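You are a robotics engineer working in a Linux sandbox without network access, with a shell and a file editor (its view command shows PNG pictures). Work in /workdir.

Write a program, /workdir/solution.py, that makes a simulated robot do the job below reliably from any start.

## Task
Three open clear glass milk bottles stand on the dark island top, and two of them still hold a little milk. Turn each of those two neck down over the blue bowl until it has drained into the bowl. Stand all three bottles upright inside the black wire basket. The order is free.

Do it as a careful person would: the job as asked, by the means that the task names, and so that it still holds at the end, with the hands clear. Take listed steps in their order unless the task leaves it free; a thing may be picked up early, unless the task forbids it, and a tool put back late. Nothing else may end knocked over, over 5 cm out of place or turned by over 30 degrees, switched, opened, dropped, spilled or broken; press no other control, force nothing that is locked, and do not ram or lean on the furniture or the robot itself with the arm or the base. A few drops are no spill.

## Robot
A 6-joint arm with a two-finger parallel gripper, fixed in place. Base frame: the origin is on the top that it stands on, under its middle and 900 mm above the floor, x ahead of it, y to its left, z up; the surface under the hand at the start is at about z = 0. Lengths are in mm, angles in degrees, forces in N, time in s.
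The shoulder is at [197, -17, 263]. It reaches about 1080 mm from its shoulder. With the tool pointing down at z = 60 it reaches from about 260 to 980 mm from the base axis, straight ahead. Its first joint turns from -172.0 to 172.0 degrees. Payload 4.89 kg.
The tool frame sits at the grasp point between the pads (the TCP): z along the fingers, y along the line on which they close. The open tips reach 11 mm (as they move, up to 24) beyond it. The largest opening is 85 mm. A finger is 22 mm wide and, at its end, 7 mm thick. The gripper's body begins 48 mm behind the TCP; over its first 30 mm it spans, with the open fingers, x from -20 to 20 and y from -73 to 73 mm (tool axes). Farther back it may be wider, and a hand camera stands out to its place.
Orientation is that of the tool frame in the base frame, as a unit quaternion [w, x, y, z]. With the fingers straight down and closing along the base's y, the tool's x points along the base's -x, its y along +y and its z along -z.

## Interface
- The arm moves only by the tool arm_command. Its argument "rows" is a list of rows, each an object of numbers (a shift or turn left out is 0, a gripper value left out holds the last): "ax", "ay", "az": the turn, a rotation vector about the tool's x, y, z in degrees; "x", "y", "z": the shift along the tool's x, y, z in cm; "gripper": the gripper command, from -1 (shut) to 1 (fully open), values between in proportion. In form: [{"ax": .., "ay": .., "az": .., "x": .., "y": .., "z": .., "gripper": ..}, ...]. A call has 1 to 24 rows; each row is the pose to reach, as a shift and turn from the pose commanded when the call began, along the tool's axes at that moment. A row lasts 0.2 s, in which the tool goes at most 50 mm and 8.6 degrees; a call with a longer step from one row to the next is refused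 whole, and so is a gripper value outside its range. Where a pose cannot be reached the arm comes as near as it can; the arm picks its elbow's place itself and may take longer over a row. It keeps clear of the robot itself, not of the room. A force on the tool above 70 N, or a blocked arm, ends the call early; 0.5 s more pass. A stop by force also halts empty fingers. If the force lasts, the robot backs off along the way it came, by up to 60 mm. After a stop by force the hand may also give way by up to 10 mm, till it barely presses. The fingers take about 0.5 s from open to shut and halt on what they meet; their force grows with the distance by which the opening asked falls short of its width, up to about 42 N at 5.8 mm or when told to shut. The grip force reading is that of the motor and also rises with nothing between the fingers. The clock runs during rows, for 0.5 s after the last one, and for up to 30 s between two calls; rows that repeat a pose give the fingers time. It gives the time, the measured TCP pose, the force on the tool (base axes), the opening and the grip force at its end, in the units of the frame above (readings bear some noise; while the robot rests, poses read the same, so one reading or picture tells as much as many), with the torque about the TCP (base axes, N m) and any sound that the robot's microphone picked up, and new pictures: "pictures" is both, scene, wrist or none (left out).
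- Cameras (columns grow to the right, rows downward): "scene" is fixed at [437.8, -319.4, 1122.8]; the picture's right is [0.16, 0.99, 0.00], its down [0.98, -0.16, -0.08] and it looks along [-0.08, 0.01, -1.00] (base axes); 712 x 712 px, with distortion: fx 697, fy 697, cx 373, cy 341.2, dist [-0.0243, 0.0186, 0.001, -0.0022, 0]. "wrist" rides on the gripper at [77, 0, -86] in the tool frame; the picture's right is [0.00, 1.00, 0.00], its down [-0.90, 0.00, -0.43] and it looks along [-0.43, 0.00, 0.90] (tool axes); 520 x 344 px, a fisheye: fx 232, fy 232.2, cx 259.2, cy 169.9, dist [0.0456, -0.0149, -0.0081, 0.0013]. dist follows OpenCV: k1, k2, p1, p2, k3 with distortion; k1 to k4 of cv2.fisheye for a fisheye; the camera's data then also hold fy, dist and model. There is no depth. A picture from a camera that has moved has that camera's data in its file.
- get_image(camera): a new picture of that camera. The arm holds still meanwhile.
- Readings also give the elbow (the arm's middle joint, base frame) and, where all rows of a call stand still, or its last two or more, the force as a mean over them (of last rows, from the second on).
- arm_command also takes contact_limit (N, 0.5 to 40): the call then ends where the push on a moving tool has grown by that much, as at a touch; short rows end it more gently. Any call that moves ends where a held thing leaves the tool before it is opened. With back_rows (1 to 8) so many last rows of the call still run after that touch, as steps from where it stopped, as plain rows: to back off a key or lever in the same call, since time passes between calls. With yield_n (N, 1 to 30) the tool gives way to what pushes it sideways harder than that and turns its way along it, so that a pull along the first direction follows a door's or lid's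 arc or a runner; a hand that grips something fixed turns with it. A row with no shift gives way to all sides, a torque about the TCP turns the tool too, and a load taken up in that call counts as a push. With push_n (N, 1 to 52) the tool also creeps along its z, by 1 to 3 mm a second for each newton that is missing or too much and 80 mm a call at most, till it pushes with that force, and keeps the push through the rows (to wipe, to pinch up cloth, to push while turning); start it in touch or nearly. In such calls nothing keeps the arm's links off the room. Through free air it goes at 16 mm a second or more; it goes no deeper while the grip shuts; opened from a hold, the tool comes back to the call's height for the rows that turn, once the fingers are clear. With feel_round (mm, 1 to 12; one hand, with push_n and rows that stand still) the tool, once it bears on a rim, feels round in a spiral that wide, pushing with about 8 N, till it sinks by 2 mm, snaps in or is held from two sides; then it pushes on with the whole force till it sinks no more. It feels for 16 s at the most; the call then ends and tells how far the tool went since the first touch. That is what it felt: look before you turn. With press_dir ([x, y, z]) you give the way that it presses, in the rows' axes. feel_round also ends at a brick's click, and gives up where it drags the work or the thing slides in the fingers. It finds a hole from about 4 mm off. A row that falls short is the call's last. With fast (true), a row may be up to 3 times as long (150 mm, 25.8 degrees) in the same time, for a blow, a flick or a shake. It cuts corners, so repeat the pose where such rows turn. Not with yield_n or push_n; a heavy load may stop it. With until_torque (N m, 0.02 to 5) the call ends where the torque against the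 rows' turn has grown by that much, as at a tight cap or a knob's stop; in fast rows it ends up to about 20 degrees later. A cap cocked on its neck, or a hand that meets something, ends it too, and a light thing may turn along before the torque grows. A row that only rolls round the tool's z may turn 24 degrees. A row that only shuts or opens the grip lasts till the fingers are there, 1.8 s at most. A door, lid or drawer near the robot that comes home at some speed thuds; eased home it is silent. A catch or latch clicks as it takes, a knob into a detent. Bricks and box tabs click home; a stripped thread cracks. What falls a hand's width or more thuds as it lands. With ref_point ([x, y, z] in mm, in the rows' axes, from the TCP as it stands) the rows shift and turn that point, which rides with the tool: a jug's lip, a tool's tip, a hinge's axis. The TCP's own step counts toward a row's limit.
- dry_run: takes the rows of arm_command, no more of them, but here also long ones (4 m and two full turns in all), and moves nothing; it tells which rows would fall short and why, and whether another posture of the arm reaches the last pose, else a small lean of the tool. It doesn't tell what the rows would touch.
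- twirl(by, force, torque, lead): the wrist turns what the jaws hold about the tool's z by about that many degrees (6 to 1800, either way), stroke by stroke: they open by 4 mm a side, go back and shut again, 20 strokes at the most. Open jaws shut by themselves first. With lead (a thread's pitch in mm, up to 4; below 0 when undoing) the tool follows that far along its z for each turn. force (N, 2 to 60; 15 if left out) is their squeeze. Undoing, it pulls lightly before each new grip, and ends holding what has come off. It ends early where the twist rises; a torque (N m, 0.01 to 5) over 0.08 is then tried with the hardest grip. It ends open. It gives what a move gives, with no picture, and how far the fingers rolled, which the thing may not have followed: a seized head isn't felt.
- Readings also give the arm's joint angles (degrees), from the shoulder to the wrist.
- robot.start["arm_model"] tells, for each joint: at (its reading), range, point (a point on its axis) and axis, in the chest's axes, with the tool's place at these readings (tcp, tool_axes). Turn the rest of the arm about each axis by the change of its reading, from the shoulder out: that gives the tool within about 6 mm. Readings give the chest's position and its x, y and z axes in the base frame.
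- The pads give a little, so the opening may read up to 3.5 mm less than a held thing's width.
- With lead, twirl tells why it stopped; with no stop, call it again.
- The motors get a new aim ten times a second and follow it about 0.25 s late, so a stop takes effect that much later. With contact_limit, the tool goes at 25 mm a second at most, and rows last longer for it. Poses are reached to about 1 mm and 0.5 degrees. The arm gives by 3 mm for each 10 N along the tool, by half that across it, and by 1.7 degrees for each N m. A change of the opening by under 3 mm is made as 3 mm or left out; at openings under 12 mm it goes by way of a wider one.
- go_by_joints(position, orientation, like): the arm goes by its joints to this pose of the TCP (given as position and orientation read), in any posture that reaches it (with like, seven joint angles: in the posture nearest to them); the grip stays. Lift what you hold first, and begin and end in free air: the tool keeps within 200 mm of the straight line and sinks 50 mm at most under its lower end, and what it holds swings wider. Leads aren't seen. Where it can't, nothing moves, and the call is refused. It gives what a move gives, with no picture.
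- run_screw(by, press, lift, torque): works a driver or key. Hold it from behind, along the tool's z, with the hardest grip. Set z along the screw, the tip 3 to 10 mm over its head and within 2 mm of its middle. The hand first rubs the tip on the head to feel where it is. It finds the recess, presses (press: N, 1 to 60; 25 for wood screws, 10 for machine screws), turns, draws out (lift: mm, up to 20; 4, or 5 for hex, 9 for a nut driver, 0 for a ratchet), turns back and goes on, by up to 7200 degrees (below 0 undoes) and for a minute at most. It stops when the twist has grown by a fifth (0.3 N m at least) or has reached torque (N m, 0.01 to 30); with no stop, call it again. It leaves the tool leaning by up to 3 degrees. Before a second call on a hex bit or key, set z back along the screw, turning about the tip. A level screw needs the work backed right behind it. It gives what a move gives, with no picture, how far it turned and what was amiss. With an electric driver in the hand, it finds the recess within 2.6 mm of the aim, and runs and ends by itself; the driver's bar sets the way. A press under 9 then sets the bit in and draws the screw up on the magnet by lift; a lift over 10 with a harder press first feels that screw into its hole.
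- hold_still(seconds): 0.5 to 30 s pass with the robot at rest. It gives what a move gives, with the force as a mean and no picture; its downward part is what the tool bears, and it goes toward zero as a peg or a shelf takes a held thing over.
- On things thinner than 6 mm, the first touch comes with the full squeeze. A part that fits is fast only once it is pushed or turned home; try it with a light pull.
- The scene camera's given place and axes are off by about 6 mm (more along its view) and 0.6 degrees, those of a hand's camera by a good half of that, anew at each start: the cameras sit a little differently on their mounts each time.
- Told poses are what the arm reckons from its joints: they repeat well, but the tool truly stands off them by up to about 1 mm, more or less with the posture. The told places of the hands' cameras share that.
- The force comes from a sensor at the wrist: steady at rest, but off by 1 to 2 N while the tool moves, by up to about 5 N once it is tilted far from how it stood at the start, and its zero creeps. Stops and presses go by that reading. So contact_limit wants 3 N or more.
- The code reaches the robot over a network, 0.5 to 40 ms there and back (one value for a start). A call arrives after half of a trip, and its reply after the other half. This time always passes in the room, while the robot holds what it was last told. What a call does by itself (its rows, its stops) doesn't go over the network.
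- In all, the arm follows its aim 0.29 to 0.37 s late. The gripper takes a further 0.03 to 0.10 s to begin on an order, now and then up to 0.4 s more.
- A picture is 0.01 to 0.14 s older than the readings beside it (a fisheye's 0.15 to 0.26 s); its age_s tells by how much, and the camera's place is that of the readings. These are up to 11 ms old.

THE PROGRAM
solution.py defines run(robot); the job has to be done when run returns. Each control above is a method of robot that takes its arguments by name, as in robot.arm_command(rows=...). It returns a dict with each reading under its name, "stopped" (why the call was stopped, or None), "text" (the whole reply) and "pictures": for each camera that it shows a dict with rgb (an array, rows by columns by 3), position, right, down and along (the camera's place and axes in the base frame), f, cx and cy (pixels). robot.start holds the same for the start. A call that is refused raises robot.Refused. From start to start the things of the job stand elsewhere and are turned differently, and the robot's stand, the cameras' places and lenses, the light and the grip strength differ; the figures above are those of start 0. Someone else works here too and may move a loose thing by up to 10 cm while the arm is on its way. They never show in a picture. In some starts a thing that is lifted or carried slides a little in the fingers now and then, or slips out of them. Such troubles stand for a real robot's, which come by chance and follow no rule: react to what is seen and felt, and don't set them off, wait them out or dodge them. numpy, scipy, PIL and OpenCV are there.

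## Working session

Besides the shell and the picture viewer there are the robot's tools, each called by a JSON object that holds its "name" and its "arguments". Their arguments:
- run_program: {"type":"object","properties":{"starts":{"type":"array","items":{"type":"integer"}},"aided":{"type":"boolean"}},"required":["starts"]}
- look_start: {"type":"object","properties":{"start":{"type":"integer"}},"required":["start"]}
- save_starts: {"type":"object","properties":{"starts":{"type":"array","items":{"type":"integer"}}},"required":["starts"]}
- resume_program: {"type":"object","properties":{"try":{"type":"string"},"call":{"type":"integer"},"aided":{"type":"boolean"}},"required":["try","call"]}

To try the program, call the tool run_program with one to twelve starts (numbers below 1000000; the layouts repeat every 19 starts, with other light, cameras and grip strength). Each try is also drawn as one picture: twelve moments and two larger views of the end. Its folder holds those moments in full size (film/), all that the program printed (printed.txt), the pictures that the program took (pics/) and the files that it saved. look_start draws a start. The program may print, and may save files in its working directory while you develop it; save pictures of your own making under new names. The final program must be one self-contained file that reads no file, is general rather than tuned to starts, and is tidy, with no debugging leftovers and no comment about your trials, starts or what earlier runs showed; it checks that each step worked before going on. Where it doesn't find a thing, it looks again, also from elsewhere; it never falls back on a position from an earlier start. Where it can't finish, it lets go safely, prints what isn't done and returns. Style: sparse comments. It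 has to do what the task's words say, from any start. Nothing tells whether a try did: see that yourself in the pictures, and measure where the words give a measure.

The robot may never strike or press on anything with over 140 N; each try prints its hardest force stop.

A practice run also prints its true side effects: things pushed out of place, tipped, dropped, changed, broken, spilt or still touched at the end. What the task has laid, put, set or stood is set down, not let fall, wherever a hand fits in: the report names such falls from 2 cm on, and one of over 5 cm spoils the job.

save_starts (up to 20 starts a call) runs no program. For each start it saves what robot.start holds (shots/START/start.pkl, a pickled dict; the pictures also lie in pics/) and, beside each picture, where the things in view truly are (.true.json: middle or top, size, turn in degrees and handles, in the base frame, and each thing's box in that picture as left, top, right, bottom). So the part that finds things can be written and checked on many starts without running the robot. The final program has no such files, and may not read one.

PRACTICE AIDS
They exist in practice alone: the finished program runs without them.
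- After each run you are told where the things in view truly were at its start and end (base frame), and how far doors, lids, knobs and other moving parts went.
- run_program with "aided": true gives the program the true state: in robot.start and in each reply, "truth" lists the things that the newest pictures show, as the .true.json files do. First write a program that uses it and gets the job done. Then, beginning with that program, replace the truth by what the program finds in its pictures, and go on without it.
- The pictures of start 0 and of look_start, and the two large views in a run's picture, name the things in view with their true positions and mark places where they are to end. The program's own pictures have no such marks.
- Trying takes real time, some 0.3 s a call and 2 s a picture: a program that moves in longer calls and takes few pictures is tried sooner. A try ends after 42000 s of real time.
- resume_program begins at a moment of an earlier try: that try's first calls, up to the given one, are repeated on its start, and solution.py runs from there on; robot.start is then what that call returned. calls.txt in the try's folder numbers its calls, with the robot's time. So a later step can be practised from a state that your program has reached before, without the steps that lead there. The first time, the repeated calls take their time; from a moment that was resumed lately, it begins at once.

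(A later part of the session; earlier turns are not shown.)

```bash
cd /workdir/dev; ls -la; cat p1_kin.py
```

```text
total 1126248
drwxr-xr-x 3 agent agent     4096 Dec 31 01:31 .
drwxr-xr-x 7 agent agent     4096 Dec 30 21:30 ..
-rw-r--r-- 1 agent agent  1470615 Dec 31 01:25 a.png
-rw-r--r-- 1 agent agent     4193 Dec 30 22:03 base.py
-rw-r--r-- 1 agent agent 14643328 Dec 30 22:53 basket_mean.npy
-rw-r--r-- 1 agent agent       53 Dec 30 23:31 build.sh
-rw-r--r-- 1 agent agent 53921600 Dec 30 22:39 c_19.pkl
-rw-r--r-- 1 agent agent 53921560 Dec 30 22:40 c_20.pkl
-rw-r--r-- 1 agent agent 53921611 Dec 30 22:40 c_21.pkl
-rw-r--r-- 1 agent agent 53921617 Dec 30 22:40 c_22.pkl
-rw-r--r-- 1 agent agent 53921646 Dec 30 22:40 c_23.pkl
-rw-r--r-- 1 agent agent 53921590 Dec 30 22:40 c_24.pkl
-rw-r--r-- 1 agent agent 53921847 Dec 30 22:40 c_25.pkl
-rw-r--r-- 1 agent agent 53921853 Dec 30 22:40 c_26.pkl
-rw-r--r-- 1 agent agent 53921809 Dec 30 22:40 c_27.pkl
-rw-r--r-- 1 agent agent 53921631 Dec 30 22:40 c_28.pkl
-rw-r--r-- 1 agent agent 53921828 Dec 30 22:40 c_29.pkl
-rw-r--r-- 1 agent agent 53921624 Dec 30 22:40 c_30.pkl
-rw-r--r-- 1 agent agent 53921592 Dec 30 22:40 c_31.pkl
-rw-r--r-- 1 agent agent 53921598 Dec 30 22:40 c_32.pkl
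-rw-r--r-- 1 agent agent 53921847 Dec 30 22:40 c_33.pkl
-rw-r--r-- 1 agent agent 53921605 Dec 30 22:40 c_34.pkl
-rw-r--r-- 1 agent agent 53921570 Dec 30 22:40 c_35.pkl
-rw-r--r-- 1 agent agent 53921608 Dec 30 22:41 c_36.pkl
-rw-r--r-- 1 agent agent 53921556 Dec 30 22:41 c_37.pkl
-rw-r--r-- 1 agent agent   141605 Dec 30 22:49 cands.pkl
-rw-r--r-- 1 agent agent     4747 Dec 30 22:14 det.py
-rw-r--r-- 1 agent agent      771 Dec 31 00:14 dump.py
-rw-r--r-- 1 agent agent      848 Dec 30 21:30 ex1.py
-rw-r--r-- 1 agent agent     1676 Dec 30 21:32 ex2.py
-rw-r--r-- 1 agent agent     1011 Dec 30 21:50 ex3.py
-rw-r--r-- 1 agent agent      451 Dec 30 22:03 ex4.py
-rw-r--r-- 1 agent agent     1673 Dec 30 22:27 ex5.py
-rw-r--r-- 1 agent agent     2489 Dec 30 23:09 ex6.py
-rw-r--r-- 1 agent agent     2581 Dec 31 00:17 ex7.py
-rw-r--r-- 1 agent agent     3071 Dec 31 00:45 ex8.py
-rw-r--r-- 1 agent agent     1506 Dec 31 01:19 ex9.py
-rw-r--r-- 1 agent agent      982 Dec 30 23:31 hook.py
-rw-r--r-- 1 agent agent      376 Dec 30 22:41 lib.py
-rw-r--r-- 1 agent agent      497 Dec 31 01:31 mkrooms.py
-rw-r--r-- 1 agent agent     6612 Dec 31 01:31 p1_kin.py
-rw-r--r-- 1 agent agent    10693 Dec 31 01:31 p2_vision.py
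-rw-r--r-- 1 agent agent     7101 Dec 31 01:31 p3_find.py
-rw-r--r-- 1 agent agent     3007 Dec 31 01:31 p4_arm.py
-rw-r--r-- 1 agent agent    10531 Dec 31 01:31 p5_plan.py
-rw-r--r-- 1 agent agent     7920 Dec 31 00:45 p6_job.py
-rw-r--r-- 1 agent agent     1244 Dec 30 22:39 prep.py
-rw-r--r-- 1 agent agent  5904304 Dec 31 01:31 r_19.pkl
-rw-r--r-- 1 agent agent  5904222 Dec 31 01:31 r_20.pkl
-rw-r--r-- 1 agent agent  5904219 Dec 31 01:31 r_21.pkl
-rw-r--r-- 1 agent agent  5904411 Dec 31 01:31 r_22.pkl
-rw-r--r-- 1 agent agent  5904440 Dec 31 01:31 r_23.pkl
-rw-r--r-- 1 agent agent  5904330 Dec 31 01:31 r_24.pkl
-rw-r--r-- 1 agent agent  5904560 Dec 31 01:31 r_25.pkl
-rw-r--r-- 1 agent agent  5904566 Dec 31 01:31 r_26.pkl
-rw-r--r-- 1 agent agent  5904546 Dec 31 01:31 r_27.pkl
-rw-r--r-- 1 agent agent  5904395 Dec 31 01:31 r_28.pkl
-rw-r--r-- 1 agent agent  5904550 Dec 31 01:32 r_29.pkl
-rw-r--r-- 1 agent agent  5904364 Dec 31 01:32 r_30.pkl
-rw-r--r-- 1 agent agent  5904278 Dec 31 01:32 r_31.pkl
-rw-r--r-- 1 agent agent  5904374 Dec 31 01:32 r_32.pkl
-rw-r--r-- 1 agent agent  5904596 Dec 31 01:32 r_33.pkl
-rw-r--r-- 1 agent agent  5904213 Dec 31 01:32 r_34.pkl
-rw-r--r-- 1 agent agent  5904280 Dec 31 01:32 r_35.pkl
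-rw-r--r-- 1 agent agent  5904372 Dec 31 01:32 r_36.pkl
-rw-r--r-- 1 agent agent  5904332 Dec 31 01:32 r_37.pkl
-rw-r--r-- 1 agent agent     1416 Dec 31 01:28 rl.py
-rw-r--r-- 1 agent agent      821 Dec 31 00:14 sheet.py
-rw-r--r-- 1 agent agent      435 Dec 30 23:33 t1.py
-rw-r--r-- 1 agent agent      597 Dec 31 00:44 t10.py
-rw-r--r-- 1 agent agent     1186 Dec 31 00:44 t11.py
-rw-r--r-- 1 agent agent     1189 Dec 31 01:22 t12.py
-rw-r--r-- 1 agent agent      919 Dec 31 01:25 t13.py
-rw-r--r-- 1 agent agent     3018 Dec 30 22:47 t2.py
-rw-r--r-- 1 agent agent      868 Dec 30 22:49 t3.py
-rw-r--r-- 1 agent agent     1073 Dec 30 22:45 t4.py
-rw-r--r-- 1 agent agent      592 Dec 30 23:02 t5.py
-rw-r--r-- 1 agent agent     1003 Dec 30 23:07 t6.py
-rw-r--r-- 1 agent agent      493 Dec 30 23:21 t7.py
-rw-r--r-- 1 agent agent      197 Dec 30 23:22 t8.py
-rw-r--r-- 1 agent agent     1556 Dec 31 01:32 t9.py
drwxr-xr-x 2 agent agent     4096 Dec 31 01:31 v1
-rw-r--r-- 1 agent agent     5237 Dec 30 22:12 vis.py
-rw-r--r-- 1 agent agent      913 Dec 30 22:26 z.py
"""Drain two glass milk bottles into the blue bowl and stand all three in the wire basket.

Glass and black wire hardly show on the dark granite, so each wrist picture is
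laid over the scene camera's picture of the top: the granite cancels, and the
outlines of what stands on it remain. A bottle is poured by its body, where its
weight can't twist it, then set down and taken to the basket by its neck.
Lengths are in mm and angles in degrees, in the base frame.
"""
import itertools

import cv2
import numpy as np
from scipy.ndimage import distance_transform_edt, map_coordinates
from scipy.optimize import least_squares
from scipy.spatial.transform import Rotation, Slerp

# Things
BOTTLE_Z, BOTTLE_R = np.array([(0, 34), (25, 34.5), (60, 36.2), (110, 37), (160, 21.8), (190, 21.8)], float).T
BOTTLE_H = 190.0
BOWL_R, BOWL_H = 72.0, 59.0
BASKET_RINGS = np.linspace((114, 81.3, 2), (170, 122, 73), 5)  # half axes and height, from floor to rim
BASKET_FLOOR = 5.0

# Robot
AXIS = np.array([60.0, 0.0, 263.0])
UPPER, FORE, SIDE, WRIST, TOOL = 425.0, 392.0, 134.0, 100.0, 242.1
Q_MIN = np.array([-112, -60, 16, -58, 11, -171])
Q_MAX = np.array([118, 100, 152, 262, 166, 171])
TOOL_DOWN = np.diag([-1.0, 1.0, -1.0])
TOOL_LEVEL = np.array([[0, 0, 1], [0, -1, 0], [1, 0, 0]], float)
CAMERA_AT = np.array([77.0, 0.0, -86.0])
STAND = np.array([(60, 0, z, 85) for z in (120, 180, 240)] + [(-94, -156, z, 40) for z in range(120, 1100, 50)], float)

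# Handling
HOVER_Z, TRAVEL_Z, LIFT = 228.0, 340.0, 232.0
CLUTTER_H, TALLEST = 125.0, 280.0
SLOTS = np.array([(-60, -20), (60, -20), (0, 39)], float)


class Trouble(Exception):
    """A step did not go as planned."""


# ---------------------------------------------------------------- kinematics

def rot(axis, degrees):
    a = np.radians(np.asarray(degrees, float))
    i, j = (axis + 1) % 3, (axis + 2) % 3
    R = np.zeros(a.shape + (3, 3))
    R[..., axis, axis] = 1
    R[..., i, i] = R[..., j, j] = np.cos(a)
    R[..., j, i] = np.sin(a)
    R[..., i, j] = -np.sin(a)
    return R


def unit(degrees):
    a = np.radians(degrees)
    return np.stack([np.cos(a), np.sin(a)], -1)


def bearing(xy):
    return np.degrees(np.arctan2(xy[1] - AXIS[1], xy[0] - AXIS[0]))


def tool_axes(heading, pitch, roll=0.0):
    """Fingers toward heading, pitch below level; at roll 0 the camera is on top."""
    return rot(2, heading) @ rot(1, pitch) @ TOOL_LEVEL @ rot(2, roll)


def arm_points(q):
    """Shoulder, elbow, first wrist joint and wrist centre, and the arm's sideways axis."""
    turn = rot(2, q[..., 0])
    out, side, up = turn[..., 0], turn[..., 1], turn[..., 2]
    a, b = np.radians(q[..., 1:2]), np.radians(q[..., 1:2] + q[..., 2:3])
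    c = b - np.radians(q[..., 3:4])
    elbow = AXIS + UPPER * (np.sin(a) * out + np.cos(a) * up)
    wrist = elbow + FORE * (np.sin(b) * out + np.cos(b) * up)
    centre = wrist + SIDE * side + WRIST * (np.cos(c) * out - np.sin(c) * up)
    return AXIS + 0 * side, elbow, wrist, centre, side


def forward(q):
    R = (rot(2, q[..., 0]) @ rot(1, q[..., 1] + q[..., 2] - q[..., 3])
         @ rot(0, 90 - q[..., 4]) @ TOOL_DOWN @ rot(2, q[..., 5]))
    return arm_points(q)[3] + TOOL * R[..., 2], R


def inverse(p, R):
    """Joint angles in the elbow-up posture; NaN where out of reach."""
    c = p - TOOL * R[..., 2] - AXIS
    r = np.hypot(c[..., 0], c[..., 1])
    with np.errstate(invalid="ignore"):
        q1 = np.arctan2(c[..., 1], c[..., 0]) - np.arcsin(SIDE / r)
        M = rot(2, -np.degrees(q1)) @ R @ TOOL_DOWN
        lean = np.arctan2(M[..., 0, 2], M[..., 2, 2])
        u = np.sqrt(r * r - SIDE ** 2) - WRIST * np.cos(lean)
        v = c[..., 2] + WRIST * np.sin(lean)
        q3 = np.arccos((u * u + v * v - UPPER ** 2 - FORE ** 2) / (2 * UPPER * FORE))
        q2 = np.arctan2(u, v) - np.arctan2(FORE * np.sin(q3), UPPER + FORE * np.cos(q3))
        q5 = np.arccos(np.clip(-M[..., 1, 2], -1, 1))
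    q6 = -np.arctan2(M[..., 1, 0], M[..., 1, 1])
    return np.degrees(np.stack([q1, q2, q3, q2 + q3 - lean, q5, q6], -1))


def in_range(q):
    return ((q > Q_MIN) & (q < Q_MAX)).all(-1)


def arm_balls(q):
    """Balls (x, y, z, radius) around the arm's links, shoulder first."""
    shoulder, elbow, wrist, centre, side = arm_points(q)
    bend = wrist + SIDE * side
    links = [(shoulder, shoulder + 165 * side, 66, 4),
             (shoulder + 138 * side, elbow + 138 * side, 56, 10),
             (elbow + 165 * side, elbow - 15 * side, 66, 5),
             (elbow + 7 * side, wrist + 7 * side, 46, 11),
             (wrist - 12 * side, bend, 50, 5),
             (bend - 0.15 * (centre - bend), centre + 0.12 * (centre - bend), 50, 4)]
    return np.stack([np.concatenate([a + (b - a) * t, np.full(a.shape[:-1] + (1,), r)], -1)
                     for a, b, r, n in links for t in np.linspace(0, 1, n)], -2)


def hand_balls(opening):
    """Balls around the hand, in the tool frame: five for the wrist, two for the camera, then the rest."""
    half = opening / 2
    balls = [(0, 0, z, 41) for z in (-115, -145, -175, -205)]
    balls += [(0, 0, -242, 52), (80, 0, -96, 22), (55, 0, -108, 16), (-40, 0, -90, 20), (-40, 0, -110, 20)]
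    for s in (-1, 1):
        balls += [(0, s * (half + 6), z, 12) for z in (10, -5, -20)]
        balls += [(0, s * (half + 15), -35, 16), (0, s * (38 + half / 2), -60, 18),
                  (0, s * 55, -82, 20), (0, s * 20, -72, 25)]
    return np.array(balls, float)


OPEN_HAND = hand_balls(85)


class Grip:
    """A hold on an upright bottle: its height, the fingers' slope, how short of the middle, and the width."""

    def __init__(self, z, pitch, short, width):
        self.z, self.pitch, self.short, self.width = z, pitch, short, width
        self.ahead, _, self.up = tool_axes(0, pitch)

    def at(self, xy, z, heading):
        return np.r_[xy - self.short * unit(heading), z, heading, self.pitch, 0]

    def on_axis(self, z, slid):
        """Points of the held bottle's axis, in the tool frame."""
        return self.short * self.ahead + np.multiply.outer(z - self.z - slid, self.up)

    def balls(self, slid=0.0):
        """Balls around the hand and the held bottle, in the tool frame."""
        z, r = np.array([(22, 41), (50, 39), (80, 39), (108, 39), (135, 32), (158, 25), (178, 25)], float).T
        return np.vstack([hand_balls(self.width), np.c_[self.on_axis(z, slid), r]])


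NECK, BODY = Grip(173, 22, 0, 43), Grip(87, 26, 4, 71)


def placed(balls, p, R):
    centres = p[..., None, :] + balls[:, :3] @ np.swapaxes(R, -1, -2)
    return np.concatenate([centres, np.broadcast_to(balls[:, 3:], centres.shape[:-1] + (1,))], -1)
```

```bash
cd /workdir/dev; cat p2_vision.py p3_find.py
```

```text
# -------------------------------------------------------------------- cameras

RES = 1.5
AREA = (0, 1080, -960, 720)


def blur(image, sigma):
    return cv2.GaussianBlur(image, (0, 0), sigma)


def disc(radius):
    return cv2.getStructuringElement(cv2.MORPH_ELLIPSE, (2 * radius + 1,) * 2)


def grid(x0, x1, y0, y1, step):
    return np.stack(np.meshgrid(np.arange(x0, x1, step), np.arange(y0, y1, step), indexing="ij"), -1).astype(float)


def square(xy, reach, step):
    return grid(xy[0] - reach, xy[0] + reach + step / 2, xy[1] - reach, xy[1] + reach + step / 2, step)


def lookup(image, rows, columns):
    """Bilinear lookup at arrays of any shape; zero outside."""
    shape, n = rows.shape, rows.size
    maps = [np.resize(a.astype(np.float32), (n // 1024 + 1, 1024)) for a in (columns, rows)]
    found = cv2.remap(image, *maps, cv2.INTER_LINEAR)
    return found.reshape((-1,) + image.shape[2:])[:n].reshape(shape + image.shape[2:])


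class View:
    """A picture, its camera's pose and the pixels that the robot does not hide."""

    OPEN = np.array([(78, 198), (78, 260), (95, 305), (0, 310), (0, 350), (260, 350), (260, 270), (160, 250), (115, 198)])
    NARROW = np.array([(43, 194), (49, 245), (46, 320), (0, 320), (0, 350), (260, 350), (260, 290), (95, 240), (66, 194)])

    def __init__(self, picture, q, grip=None):
        self.lens = {k: picture[k] for k in ("f", "fy", "cx", "cy", "dist", "model")}
        axes = np.stack([picture["right"], picture["down"], picture["along"]], 1)
        self.told = np.array(picture["position"], float), Rotation.from_matrix(axes).as_matrix()
        self.C, self.R = self.told
        self.rgb = picture["rgb"].astype(np.float32)
        h, w = self.rgb.shape[:2]
        mask = np.zeros((h, w), np.uint8)
        mask[3:-3, 3:-3] = 1
        if picture["model"] == "fisheye":
            v, u = np.mgrid[:h, :w]
            mask[np.hypot(u - picture["cx"], v - picture["cy"]) > 250] = 0
            finger = self.OPEN + (self.NARROW - self.OPEN) * ((85 - grip.width) / 42 if grip else 0)
            for s in (-1, 1):
                cv2.fillPoly(mask, [(finger * [s, 1] + [w // 2, 0]).astype(np.int32)], 0)
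        else:
            hand = grip.balls() if grip else OPEN_HAND
            for ball in np.vstack([arm_balls(q), placed(hand, *forward(q))]):
                depth = (ball[:3] - self.C) @ self.R[:, 2]
                u, v = self.project(ball[:3])
                if depth > ball[3] and max(abs(u), abs(v)) < 1e4:
                    cv2.circle(mask, (int(u), int(v)), int(1.1 * picture["f"] * (ball[3] + 16) / depth), 0, -1)
        self.mask = mask.astype(np.float32)
        bright = self.rgb.max(-1)[mask > 0]
        self.level = np.median(bright[bright < np.percentile(bright, 10) + 100])

    def correct(self, x):
        """Shift (mm) and turn (degrees) the told pose along the camera's own axes."""
        C, R = self.told
        self.C, self.R = C + R @ x[:3], R @ Rotation.from_rotvec(x[3:], degrees=True).as_matrix()

    def project(self, points):
        x, y, z = np.moveaxis((points - self.C) @ self.R, -1, 0)
        k = self.lens["dist"]
        if self.lens["model"] == "fisheye":
            r = np.hypot(x, y) + 1e-9
            t = np.arctan2(r, z)
            s = t * np.polyval([k[3], k[2], k[1], k[0], 1], t * t) / r
            u, v = x * s, y * s
        else:
            x, y = x / z, y / z
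            r2 = x * x + y * y
            s = np.polyval([k[4], k[1], k[0], 1], r2)
            u = x * s + 2 * k[2] * x * y + k[3] * (r2 + 2 * x * x)
            v = y * s + k[2] * (r2 + 2 * y * y) + 2 * k[3] * x * y
        return self.lens["f"] * u + self.lens["cx"], self.lens["fy"] * v + self.lens["cy"]

    def colours(self, xy, z=0.0):
        """Colours at a 2D array of level points, and where they are valid."""
        points = np.concatenate([xy, np.full(xy.shape[:-1] + (1,), z)], -1)
        u, v = (a.astype(np.float32) for a in self.project(points))
        steep = np.linalg.norm(xy - self.C[:2], axis=-1) < 1.75 * (self.C[2] - z)
        valid = (cv2.remap(self.mask, u, v, cv2.INTER_LINEAR) > 0.99) & steep
        return cv2.remap(self.rgb, u, v, cv2.INTER_CUBIC, borderMode=cv2.BORDER_REPLICATE), valid

    def rays(self, xy):
        return (np.c_[xy, np.zeros(len(xy))] - self.C) @ self.R

    def ground(self, rays):
        d = rays @ self.R.T
        return self.C[:2] - d[:, :2] * self.C[2] / d[:, 2:]

    def behind(self, xy, z):
        """The point of the top that lies behind a point at height z."""
        return self.C[:2] + (xy - self.C[:2]) * (self.C[2] / (self.C[2] - z))

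    def at(self, image, xy):
        return lookup(image, (xy[..., 0] - self.origin[0]) / RES, (xy[..., 1] - self.origin[1]) / RES)

    def compare(self, scene):
        """Subtract the scene camera's picture of the top and map what remains."""
        xy = square(self.C, 560, RES)
        self.origin = xy[0, 0]
        seen, valid = self.colours(xy)
        known, known_valid = scene.colours(xy)
        valid = cv2.erode((valid & known_valid).astype(np.uint8), disc(3)) > 0
        seen = blur(seen, 0.7)

        # The fit takes up the cameras' different colours and sharpness.
        far = (((xy - self.C[:2]) ** 2).sum(-1, keepdims=True) / self.C[2] ** 2).astype(np.float32)
        fine, middle, coarse = (blur(known, s) for s in (0.9, 1.8, 3.2))
        detail = np.stack([(fine - middle)[..., 1], (middle - coarse)[..., 1], middle[..., 1]], -1)
        terms = np.concatenate([middle, np.ones_like(far), far, detail[..., :2], far * detail], -1)
        dark = valid & (known.max(-1) < 150) & (seen.max(-1) < 170)
        self.edges, self.wires = np.zeros((2,) + seen.shape, np.float32)
        self.bare = np.zeros(valid.shape, np.float32)
        if dark.sum() < 2000:
            return
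        self.level = np.median(seen[dark].max(-1))
        a, b = terms[dark][::7], seen[dark][::7]
        use = np.ones(len(a), bool)
        for _ in range(5):
            fit = np.linalg.lstsq(a[use], b[use], rcond=None)[0]
            miss = np.abs(b - a @ fit).max(-1)
            use = miss < 1.5 * np.median(miss)
        expected = terms @ fit.astype(np.float32)
        rest = seen - expected

        gx, gy = cv2.Sobel(rest, -1, 0, 1), cv2.Sobel(rest, -1, 1, 0)
        xx, yy, xy = (gx * gx).sum(-1), (gy * gy).sum(-1), (gx * gy).sum(-1)
        total = xx + yy + 8 * np.percentile((xx + yy)[dark], 40)
        self.edges[valid] = (np.stack([xx - yy, 2 * xy, total], -1) / total[..., None])[valid]

        red = blur(rest[..., 0], 0.8)
        xx, yy, xy = cv2.Sobel(red, -1, 0, 2), cv2.Sobel(red, -1, 2, 0), cv2.Sobel(red, -1, 1, 1)
        size = np.hypot(xx - yy, 2 * xy)
        black = blur(seen.max(-1), 1.5) < 1.3 * self.level
        weight = (xx + yy > 0) * black / (size + 3 * np.percentile(size[dark], 40))
        self.wires[valid] = np.stack([(xx - yy) * weight, 2 * xy * weight, np.ones_like(weight)], -1)[valid]

        a, b = (blur(image[..., 1], 0.8) - blur(image[..., 1], 3) for image in (expected, seen))
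        aa, bb, ab = (blur(product, 3.5) for product in (a * a, b * b, a * b))
        alike = ab > 0.72 * np.sqrt(aa * bb + 1e-6) + 0.02 * np.median(aa[dark])
        near = blur(np.abs(rest).max(-1) / (blur(expected.max(-1), 3) + self.level), 1.5) < 0.2
        self.bare[cv2.erode((valid & alike & near).astype(np.uint8), disc(2)) > 0] = 1


def speckles(view, xy):
    rgb, valid = view.colours(xy)
    grey = rgb @ np.float32([0.5, 0.4, 0.1])
    return blur(grey, 1.0) - blur(grey, 3.5), valid


def match_granite(scene, view, reach, half=16):
    """Rays of both cameras to the same patches of granite."""
    step = 2.0
    xy = square(view.C, 560, step)
    (a, a_valid), (b, b_valid) = speckles(scene, xy), speckles(view, xy)
    whole = cv2.erode((a_valid & b_valid).astype(np.uint8), np.ones((2 * half + 1,) * 2))
    n = int(reach / step)
    pairs = []
    for i, j in itertools.product(range(half + n, len(a) - half - n - 1, 18), repeat=2):
        patch = b[i - half:i + half + 1, j - half:j + half + 1]
        if not whole[i, j] or patch.std() > 12:
            continue
        around = a[i - half - n:i + half + n + 1, j - half - n:j + half + n + 1]
        c = cv2.matchTemplate(around, patch, cv2.TM_CCOEFF_NORMED)
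        _, top, _, (v, u) = cv2.minMaxLoc(c)
        if top < 0.65 or min(u, v) == 0 or max(u, v) == 2 * n:
            continue
        below, above = np.array([c[u - 1, v], c[u, v - 1]]), np.array([c[u + 1, v], c[u, v + 1]])
        bend = 2 * top - below - above
        if bend.min() > 0.06:
            pairs.append((xy[i, j] + step * (np.array([u, v]) - n + (above - below) / (2 * bend)), xy[i, j]))
    pairs = np.array(pairs).reshape(-1, 2, 2)
    return scene.rays(pairs[:, 0]), view.rays(pairs[:, 1])


SCENE_SLACK = np.array([8, 8, 12, 0.8, 0.8, 0.8])
MOUNT_SLACK = np.array([4, 4, 4, 0.5, 0.5, 0.5])
POSE_SLACK = np.array([0.6, 0.6, 0.6, 0.08, 0.08, 0.08])


def calibrate(scene, views):
    """Correct both cameras so that all views agree on the granite; returns the wrist mount's error."""
    slack = np.r_[SCENE_SLACK, MOUNT_SLACK, np.tile(POSE_SLACK, len(views))]
    x = np.zeros(len(slack))

    def misfit(x, matches):
        scene.correct(x[:6])
        for view, own in zip(views, x[12:].reshape(-1, 6)):
            view.correct(x[6:12] + own)
        gaps = [(scene.ground(a) - view.ground(b)).ravel() for view, (a, b) in zip(views, matches)]
        return np.concatenate(gaps + [x / slack])

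    for reach in (44, 8):
        matches = [match_granite(scene, view, reach) for view in views]
        x = least_squares(misfit, x, args=(matches,), loss="soft_l1", x_scale=slack, max_nfev=20).x
        misfit(x, matches)
    return x[6:12]


def register(scene, view, mount):
    """Bring one more wrist view into line with the calibrated scene camera."""
    view.correct(mount)
    a, b = match_granite(scene, view, 12)

    def misfit(x):
        view.correct(mount + x)
        return np.r_[(scene.ground(a) - view.ground(b)).ravel(), x / (2 * POSE_SLACK)]

    misfit(least_squares(misfit, np.zeros(6), loss="soft_l1", x_scale=POSE_SLACK, max_nfev=15).x)


def merge(scene, newer):
    """Take over what a newer scene picture shows."""
    both = (scene.mask * newer.mask > 0) & (scene.rgb.max(-1) < 150)
    gain = np.median(scene.rgb[both] + 5, 0) / np.median(newer.rgb[both] + 5, 0) if both.sum() > 1000 else 1
    share = np.where(scene.mask > 0, blur(cv2.erode(newer.mask, disc(10)), 4) * newer.mask, newer.mask)[..., None]
    scene.rgb = ((1 - share) * scene.rgb + share * gain * newer.rgb).astype(np.float32)
    scene.mask = np.maximum(scene.mask, newer.mask)


# -------------------------------------------------------------------- finding

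def points(c):
    return np.stack([c.real, c.imag], -1)


def across(field, normal):
    """How well a field of doubled directions agrees with the normals."""
    doubled = normal * normal
    return field[..., 0] * doubled.real + field[..., 1] * doubled.imag


def climb(score, start, steps):
    """Best point on ever finer grids; steps holds (reach, step) pairs."""
    for reach, step in steps:
        axes = [a + np.arange(-r, r + s / 2, s) for a, r, s in np.broadcast(start, reach, step)]
        tried = np.stack(np.meshgrid(*axes), -1).reshape(-1, len(axes))
        values = score(tried)
        start = tried[values.argmax()]
    return start, values.max()


def summits(values, xy, count, apart):
    values = values.copy()
    for _ in range(count):
        top = xy[np.unravel_index(values.argmax(), values.shape)]
        values[np.linalg.norm((xy - top)[..., :2], axis=-1) < apart] = -np.inf
        yield top


def bottle_outline(C, xy):
    """A bottle's outline as cast on the top from C: points, normals, scale and weights."""
    p = (xy[:, :1] - C[0] + 1j * (xy[:, 1:] - C[1])).astype(np.complex64)
    away = p / (np.abs(p) + 1e-3)
    z = np.repeat(np.arange(24, 186, 8), 2)
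    r, above = (np.interp(z + dz, BOTTLE_Z, BOTTLE_R) for dz in (0, 1))
    cos = np.clip(-np.float32(r + (above - r) * (C[2] - z)) / (np.abs(p) + 1e-3), -1, 1)
    sin = np.sqrt(1 - cos * cos)
    weight = np.minimum(1, sin * np.abs(p) / np.float32(0.7 * (C[2] - z))) * (np.abs(cos) < 0.95)
    mouth = np.exp(1j * np.radians(np.arange(0, 360, 22.5))).astype(np.complex64)
    normal = away * np.hstack([cos + 1j * sin * np.resize(np.float32([1, -1]), len(z)), mouth + 0 * p])
    scale = np.float32(C[2] / (C[2] - np.r_[z, np.full(len(mouth), BOTTLE_H - 2)]))
    cast = (p + np.float32(np.r_[r, 20.7 - 0.9 * mouth.real]) * normal) * scale + complex(*C[:2])
    return cast, normal, scale, np.pad(weight, ((0, 0), (0, len(mouth))), constant_values=1)


def bottle_score(views, xy, soft=False):
    """Edges on a bottle's outline, less the edges just outside it."""
    total, count = np.zeros((2,) + xy.shape[:-1])
    for view in views:
        near = np.linalg.norm(xy - view.C[:2], axis=-1) < 560
        if near.any():
            cast, normal, scale, weight = bottle_outline(view.C, xy[near])
            edges = blur(view.edges, 1) if soft else view.edges
            on, off = (view.at(edges, points(cast + gap * scale * normal)) for gap in (0, 4.5))
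            weight *= on[..., 2] * off[..., 2]
            off[:, -16:] = 0
            total[near] += (across(on - off, normal) * weight).sum(-1)
            count[near] += weight.sum(-1)
    return total / (count + 100)


def patch(views, xy, z, reach):
    """The colours that the views show around a point, as a multiple of the granite's brightness."""
    seen = [(view.colours(square(xy, reach, reach / 3), z), view.level) for view in views]
    return np.concatenate([rgb[valid] / level for (rgb, valid), level in seen] + [np.zeros((1, 3))])


def holds_milk(views, xy):
    return np.percentile(patch(views, xy, 9, 16).min(-1), 35) > 1.7


def opaque(views, xy):
    return np.percentile(patch(views, xy, 90, 14).max(-1), 25) > 1.9


def find_bottles(views, xy, count):
    """Bottles on a grid of places, as (score, place), best first."""
    coarse = bottle_score(views, xy, soft=True)
    fits = [climb(lambda c: bottle_score(views, c), start, [(4.5, 1.5), (1, 0.5)])
            for start in summits(coarse, xy, count, 28)]
    fits = [(score + 0.15 * round_score(views, xy[None], MILK, 4)[0][0], xy) for xy, score in fits if not opaque(views, xy)]
    found = []
    for score, xy in sorted(fits, key=lambda fit: -fit[0]):
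        if all(np.linalg.norm(xy - other) > 70 for _, other in found):
            found.append((score, xy))
    return found


def blue(rgb, level):
    return ((rgb[..., 2] - rgb[..., 0]) / (rgb[..., 2] + rgb[..., 0] + 20) - 0.04) / 0.14


def white(rgb, level):
    return (rgb.min(-1) / level - 1.2) / 0.7


BOWL, MILK = (blue, BOWL_R - 2, BOWL_H - 1), (white, 35, 16)


def round_score(views, xy, kind, width):
    """A round thing's colour just inside its edge and none just outside, and how much of the edge is in view."""
    colour, radius, z = kind
    ring = unit(np.arange(0, 360, 7.5))
    total = count = 0
    for view in views:
        (a, a_valid), (b, b_valid) = (view.colours(xy[:, None] + (radius + d) * ring, z) for d in (-width, width))
        contrast = np.clip(colour(a, view.level), 0, 1) - np.clip(colour(b, view.level), 0, 1)
        total, count = total + (contrast * (a_valid & b_valid)).sum(-1), count + (a_valid & b_valid).sum(-1)
    return total / (count + 12), count / len(ring)


def find_round(views, xy, kind):
    start = xy[round_score(views, xy, kind, 9)[0].argmax()]
    xy, _ = climb(lambda c: round_score(views, c, kind, 3)[0], start, [(12, 2), (2, 0.5)])
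    return xy, round_score(views, xy[None], kind, 6)[0][0]


def ring_points(pose, ring, count=90):
    """Points on and beside one of the basket's rings, for poses (x, y, yaw), and their signed normals."""
    t = np.linspace(0, 2 * np.pi, count, endpoint=False)
    a, b, _ = ring
    turn = np.exp(1j * np.radians(pose[..., 2:]))
    normal = b * np.cos(t) + 1j * a * np.sin(t)
    normal = turn * normal / np.abs(normal)
    on = turn * (a * np.cos(t) + 1j * b * np.sin(t))
    beside = on + 6 * np.resize([1, -1], count) * normal
    return pose[..., None, :2] + points(np.concatenate([on, beside], -1)), np.concatenate([normal, 1j * normal], -1)


def basket_score(views, pose):
    """Dark lines along the basket's rings and none between them."""
    total, count = 0, 200
    for ring in BASKET_RINGS:
        xy, normal = ring_points(pose, ring)
        for view in views:
            found = view.at(view.wires, view.behind(xy, ring[2]))
            total, count = total + across(found, normal).sum(-1), count + found[..., 2].sum(-1)
    return 2 * total / count


def find_basket(views, around=None):
    step = 3
    xy = grid(*AREA, step) if around is None else square(around, 310, step)
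    yaws = np.arange(0, 180, 4)
    match = np.zeros(xy.shape[:2] + yaws.shape, np.float32)
    for ring in BASKET_RINGS:
        field = sum(view.at(blur(view.wires, 0.8), view.behind(xy, ring[2])) for view in views)
        field = field[..., :2] / (field[..., 2:] + 1)
        for i, yaw in enumerate(yaws):
            on, normal = ring_points(np.array([0, 0, yaw]), ring, 720)
            kernel = np.zeros((123, 123, 2), np.float32)
            np.add.at(kernel, tuple(np.round(on / step).astype(int).T + 61), points(normal * normal))
            for k in (0, 1):
                match[..., i] += cv2.filter2D(field[..., k], -1, kernel[..., k], borderType=cv2.BORDER_CONSTANT)
    poses = np.dstack([xy, yaws[match.argmax(-1)]])
    fits = [climb(lambda c: basket_score(views, c), pose, [(3, 1.5), (1, 0.5)])
            for pose in summits(match.max(-1), poses, 4, 12)]
    return max(fits, key=lambda fit: fit[1])
```

```bash
cd /workdir/dev; cat p4_arm.py p5_plan.py
```

```text
# --------------------------------------------------------------------- motion

def pose(c):
    """TCP position and axes for (x, y, z, heading, pitch, roll)."""
    c = np.asarray(c, float)
    return c[..., :3], tool_axes(c[..., 3], c[..., 4], c[..., 5])


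def between(stops, count=40):
    stops = np.asarray(stops, float)
    return np.concatenate([np.linspace(a, b, count, endpoint=False) for a, b in zip(stops, stops[1:])] + [stops[-1:]])


class Arm:
    def __init__(self, robot):
        self.robot, self.opening = robot, 1.0
        self.read(robot.start)
        self.aim = self.p, self.R

    def read(self, reply):
        self.reply = reply
        self.p = np.array(reply["position"], float)
        self.R = Rotation.from_quat(np.roll(reply["orientation"], -1)).as_matrix()
        self.q = np.delete(np.array(reply["joint angles"], float), 2)
        self.width = reply["gripper_width"]

    def send(self, ps, Rs, **options):
        p0, R0 = self.aim
        shifts, turns = (ps - p0) @ R0 / 10, Rotation.from_matrix(R0.T @ Rs).as_rotvec(degrees=True)
        rows = [dict(zip(("x", "y", "z", "ax", "ay", "az", "gripper"), map(float, (*s, *t, self.opening))))
                for s, t in zip(shifts, turns)]
        try:
            self.read(self.robot.arm_command(rows=rows, **options))
        except self.robot.Refused as refusal:
            return f"refused: {refusal}"
        stopped = self.reply["stopped"] or ("out of reach" if "out of reach" in self.reply["text"] else None)
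        self.aim = (self.p, self.R) if stopped else (ps[-1], Rs[-1])
        return stopped

    def follow(self, ps, Rs, step=42, turn=7, **options):
        """Run along a dense path at up to step (mm) and turn (degrees) a row; returns why it stopped, if it did."""
        ps, Rs = np.concatenate([self.aim[0][None], ps]), np.concatenate([self.aim[1][None], Rs])
        turns = Rotation.from_matrix(Rs)
        joints = np.nan_to_num(np.abs(np.diff(inverse(ps, Rs), axis=0))).max(1)
        rows = np.max([np.linalg.norm(np.diff(ps, axis=0), axis=1) / step, np.minimum(joints, 40) / 9,
                       np.degrees((turns[:-1].inv() * turns[1:]).magnitude()) / turn], 0)
        rows = np.r_[0, np.cumsum(rows + 1e-6)]
        ease = np.minimum(np.arange(np.ceil(rows[-1]) + 2) + 1, 3)
        ease = np.cumsum(np.minimum(ease, ease[::-1]))
        at = np.minimum(ease / ease[-1] * rows[-1], rows[-1])
        ps, Rs = np.stack([np.interp(at, rows, a) for a in ps.T], 1), Slerp(rows, turns)(at).as_matrix()
        for part in np.array_split(np.arange(len(at)), -(-len(at) // 24)):
            stopped = self.send(ps[part], Rs[part], **options)
            if stopped:
                return stopped

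    def stay(self, rows=1, **options):
        self.send(np.tile(self.aim[0], (rows, 1)), np.tile(self.aim[1], (rows, 1, 1)), **options)
        self.aim = self.p, self.R

    def set_opening(self, width):
        self.opening = float(np.clip(width / 42.5 - 1, -1, 1))
        self.stay()


# ------------------------------------------------------------------- planning

def beyond(sideways, above):
    """Distance from an upright solid, given the distances from its side and its top."""
    return np.where((sideways > 0) & (above > 0), np.hypot(sideways, above), np.maximum(sideways, above))


class Room:
    """Where the things stand, and the space that the pictures show to be free."""

    CELL = 8

    def __init__(self, scene, views, bottles, bowl, basket):
        self.bottles, self.bowl, self.basket = bottles, bowl, basket
        xy, levels = grid(*AREA, self.CELL), np.arange(self.CELL / 2, 400, self.CELL)
        free = np.stack([sum(view.at(view.bare, eye.behind(xy, z)) for view in views for eye in (view, scene))
                         for z in levels[levels < TALLEST + 20]], -1) > 0.9
        low = np.count_nonzero(levels < CLUTTER_H)
        sure = np.where(free[..., :low], 0, levels[:low] + self.CELL / 2).max(-1)
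        maybe = sure + (sure >= CLUTTER_H) * self.CELL * np.cumprod(~free[..., low:], -1).sum(-1)
        off = np.min([np.linalg.norm(xy - bowl, axis=-1) - BOWL_R, self.off_basket(xy)]
                     + [np.linalg.norm(xy - bottle.xy, axis=-1) - 40 for bottle in bottles], 0)

        def clutter(height):
            height = np.float32(height * (off > 12))
            return np.where(off < 45, cv2.morphologyEx(height, cv2.MORPH_OPEN, disc(2)), height)

        self.sure, self.maybe = (
            np.minimum(self.CELL * (distance_transform_edt(levels > clutter(height)[..., None]) - 0.5), levels)
            for height in (sure, maybe))
        dark = blur(scene.colours(xy)[0].max(-1), 1) < 1.6 * scene.level
        self.granite = self.CELL * distance_transform_edt((clutter(sure) < 20) & (dark | (off < 20)))

    def in_basket_frame(self, xy):
        return (xy - self.basket[:2]) @ rot(2, self.basket[2])[:2, :2]

    def off_basket(self, xy):
        return (np.linalg.norm(self.in_basket_frame(xy) / (195, 125), axis=-1) - 1) * 125

    def waiting(self):
        return [bottle for bottle in self.bottles if self.off_basket(bottle.xy) > -20]

    def distance(self, field, balls):
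        cells = (balls[..., :3] - (AREA[0], AREA[2], self.CELL / 2)) / self.CELL
        found = map_coordinates(field, np.moveaxis(cells, -1, 0), order=1, mode="nearest")
        return found + np.maximum(balls[..., 2] - 400, 0) - balls[..., 3]

    def gap(self, balls, others):
        """The least distance of the balls from anything, with bottles standing at others."""
        xy, z = balls[..., :2], balls[..., 2]
        gaps = [beyond(np.linalg.norm(xy - self.bowl, axis=-1) - BOWL_R, z - BOWL_H), beyond(self.off_basket(xy), z - 106)]
        for other in others:
            gaps.append(beyond(np.linalg.norm(xy - other, axis=-1) - np.interp(z - 8, BOTTLE_Z, BOTTLE_R), z - BOTTLE_H - 3))
        return np.minimum(np.min(gaps, 0) - balls[..., 3], self.distance(self.sure, balls)).min(-1)


def apart(a, b):
    return (np.linalg.norm(a[:, :, None, :3] - b[:, None, :, :3], axis=-1) - a[:, :, None, 3] - b[:, None, :, 3]).min()


def heading_of(R):
    return np.degrees(np.arctan2(R[..., 1, 2], R[..., 0, 2]))


def path_cost(path, hand, room=None, others=()):
    """How bad a dense path of poses is; infinite where the arm can't follow it freely."""
    q = inverse(*path)
    if not in_range(q).all() or np.abs(np.diff(q, axis=0)).max(initial=0) > 40:
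        return np.inf
    # Beyond this heading a level hand would have to swing through the forearm.
    if room and ((heading_of(path[1]) - q[:, 0]) % 360 > 250).any():
        return np.inf
    arm, hand = arm_balls(q), placed(hand, *path)
    outer = np.concatenate([arm[:, 19:], hand], 1)
    own = min(apart(hand, arm[:, :19]), apart(hand[:, 7:], arm[:, 19:35]), apart(hand[:, 5:7], arm[:, 19:35]) + 16,
              apart(outer, STAND[None]), apart(arm[:, 6:19], STAND[None, 3:]), apart(arm[:, 30:], arm[:, :12]))
    if room:
        gap, unseen = room.gap(outer, others).min(), np.maximum(10 - room.distance(room.maybe, outer), 0).sum(-1).max()
    else:
        gap, unseen = (outer[..., 2] - outer[..., 3]).min() - TALLEST, 0
    strain = np.maximum(20 - np.minimum(q - Q_MIN, Q_MAX - q), 0).max(0).sum() + 2 * max(35 - own, 0)
    return 2 * max(25 - gap, 0) + 0.08 * unseen + 0.5 * strain if gap > 4 and own > 23 else np.inf


def best_of(options):
    return min(options, key=lambda option: option[0], default=(np.inf, None))


def cheapest(options, what):
    cost, choice = best_of(options)
    if not np.isfinite(cost):
        raise Trouble(f"there is no free way {what}")
    return choice


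def reach(room, grip, xy, others):
    """The cost and the best heading for taking or leaving a bottle at xy from above."""
    heights = np.linspace(grip.z, max(grip.z + LIFT, TRAVEL_Z), 9)
    return best_of((path_cost(pose([grip.at(xy, z, heading) for z in heights]), OPEN_HAND, room, others)
                    + 0.03 * abs(turn - 150), heading)
                   for turn in range(16, 280, 8) for heading in [bearing(xy) + turn])


def free_spot(room, grip, near, others):
    """A place on bare granite where both grips fit, and the heading for leaving a bottle there."""
    xy = np.vstack([near, square(near, 400, 16).reshape(-1, 2)])
    clear = np.minimum(lookup(np.float32(room.granite), *((xy - AREA[::2]) / room.CELL).T),
                       room.gap(np.c_[xy, np.full(len(xy), 58), np.zeros(len(xy))][:, None], others))
    merit = np.where(clear > 48, -np.linalg.norm(xy - near, axis=1), -np.inf)
    options = []
    for spot in summits(merit, xy, 24, 50):
        fits = {kind: reach(room, kind, spot, others) for kind in (NECK, BODY)}
        options.append((fits[NECK][0] + fits[BODY][0] + 0.03 * np.linalg.norm(spot - near), (spot, fits[grip][1])))
        if options[-1][0] < 20:
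            break
    return cheapest(options, "to set the bottle down")


def next_slot(room, others):
    """The place in the basket to fill next and the heading for it, so that the others can still be filled."""
    inside = [xy for xy in others if room.off_basket(xy) < -20]
    floor = ring_points(room.basket, BASKET_RINGS[0])[0][:90]

    def spare(xy, around):
        wall = np.linalg.norm(xy[:, None] - floor, axis=-1).min(1) - 35
        return np.min([wall] + [np.linalg.norm(xy - other, axis=1) - 77 for other in around], 0)

    options = []
    for side in (1, -1):
        slots = list(room.basket[:2] + SLOTS * side @ rot(2, room.basket[2])[:2, :2].T)
        for xy in inside:
            slots.pop(np.linalg.norm(slots - xy, axis=1).argmin())
        best = {}
        for order in itertools.permutations(range(len(slots))):
            steps = [(slot, frozenset(order[:i])) for i, slot in enumerate(order)]
            for slot, before in set(steps) - set(best):
                best[slot, before] = reach(room, NECK, slots[slot], others + [slots[i] for i in before])
            xy, room_left = climb(lambda c: spare(c, inside + [slots[i] for i in order[1:]]), slots[order[0]], [(8, 1)])
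            later = sum(min(best[step][0], 300) for step in steps[1:])
            if room_left > -2:
                options.append((best[steps[0]][0] + later - 10 * room_left, (xy, best[steps[0]][1])))
    return cheapest(options, "into the basket")


TILTS = np.arange(0, 146, 5.0)
BRINK, MIDFLOW, DRAINED = np.searchsorted(TILTS, (70, 95, 115))


def pours(room, others, slid):
    """Costs and paths for rolling the held bottle neck down with its mouth low over the bowl."""
    hand, heights = BODY.balls(slid), np.arange(92, 360, 4.0)
    options = []
    for turn, side, slope in itertools.product(range(20, 280, 10), (1, -1), (12, 22, 31)):
        pitch = np.interp(TILTS, (0, 60, 115, 145), (BODY.pitch, slope, slope, 6))
        (c0, s0), (c1, s1) = unit(BODY.pitch), unit(pitch).T
        roll = side * np.degrees(np.arccos(np.clip((unit(TILTS)[:, 0] - s0 * s1) / (c0 * c1), -1, 1)))
        c = np.stack(np.broadcast_arrays(0, 0, 0, bearing(room.bowl) + turn, pitch, roll), 1)
        R = pose(c)[1]
        c[:, :2] = room.bowl - 10 * (R @ BODY.up)[MIDFLOW, :2] - (R @ BODY.on_axis(BOTTLE_H, slid))[:, :2]
        if not in_range(inverse(c[:DRAINED, :3] + (0, 0, 160), R[:DRAINED])).all():
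            continue
        gaps = room.gap(placed(hand, c[:, None, :3] + heights[:, None] * (0, 0, 1), R[:, None]), others)
        z = np.where(gaps > 11, heights[0], heights + 4).max(1) + np.interp(TILTS, (0, 65), (25, 0))
        z[:MIDFLOW + 1] = np.maximum.accumulate(z[MIDFLOW::-1])[::-1]
        z[MIDFLOW:] = np.maximum.accumulate(z[MIDFLOW:])
        for short, rise in itertools.product((0, 2, 4), (0, 50)):
            path = (c + np.outer(z + np.interp(TILTS, (115, 140), (0, rise)), np.eye(6)[2]))[:len(c) - short]
            top = np.r_[path[0, :2], max(BODY.z + LIFT, path[0, 2]), path[0, 3:]]
            cost = path_cost(pose(np.vstack([between([top, path[0]], 3), path])), hand, room, others)
            options.append((cost + 2 * z[BRINK + 3:DRAINED - 1].mean() + 0.15 * path[-1, 2] + 12 * short, (top, path)))
    return options


def carry_paths(start, end):
    """Ways round the base that keep the bottle upright."""
    pitch = end[4]
    length = TOOL * np.cos(np.radians(pitch))

    def folded(c):
        swing = inverse(*pose(c))[0]
        return np.r_[swing, (c[:2] - AXIS[:2] - length * unit(c[3])) @ unit(swing), (c[3] - swing) % 360, c[2]]

    a, b = folded(start), folded(end)
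    for stops in [[a, b]] + [[a, np.r_[a[0], out, a[2:]], np.r_[b[0], out, b[2:]], b] for out in (560, 640, 480, 700)]:
        swing, out, turn, z = between(stops, 60).T
        xy = AXIS[:2] + out[:, None] * unit(swing) + SIDE * unit(swing + 90) + length * unit(swing + turn)
        yield pose(np.c_[xy, z, swing + turn, pitch + 0 * z, 0 * z])


def camera_pose(xy, z, heading, pitch):
    return np.r_[np.r_[xy, z] - tool_axes(heading, pitch) @ CAMERA_AT, heading, pitch, 0]


def look_poses(xy, wanted):
    """Poses that show a thing at xy from about the wanted headings."""
    poses = [camera_pose(xy - 170 * unit(heading), 420, heading, 45) for heading in range(0, 360, 10)]
    costs = np.array([path_cost(pose([c]), OPEN_HAND) for c in poses])
    chosen = []
    for heading in wanted:
        turned = np.abs((np.arange(0, 360, 10) - heading + 180) % 360 - 180)
        i = np.argmin(costs + turned)
        if np.isfinite(costs[i]):
            chosen.append(poses[i])
            costs[np.arange(i - 4, i + 5) % 36] = np.inf
    return chosen
```

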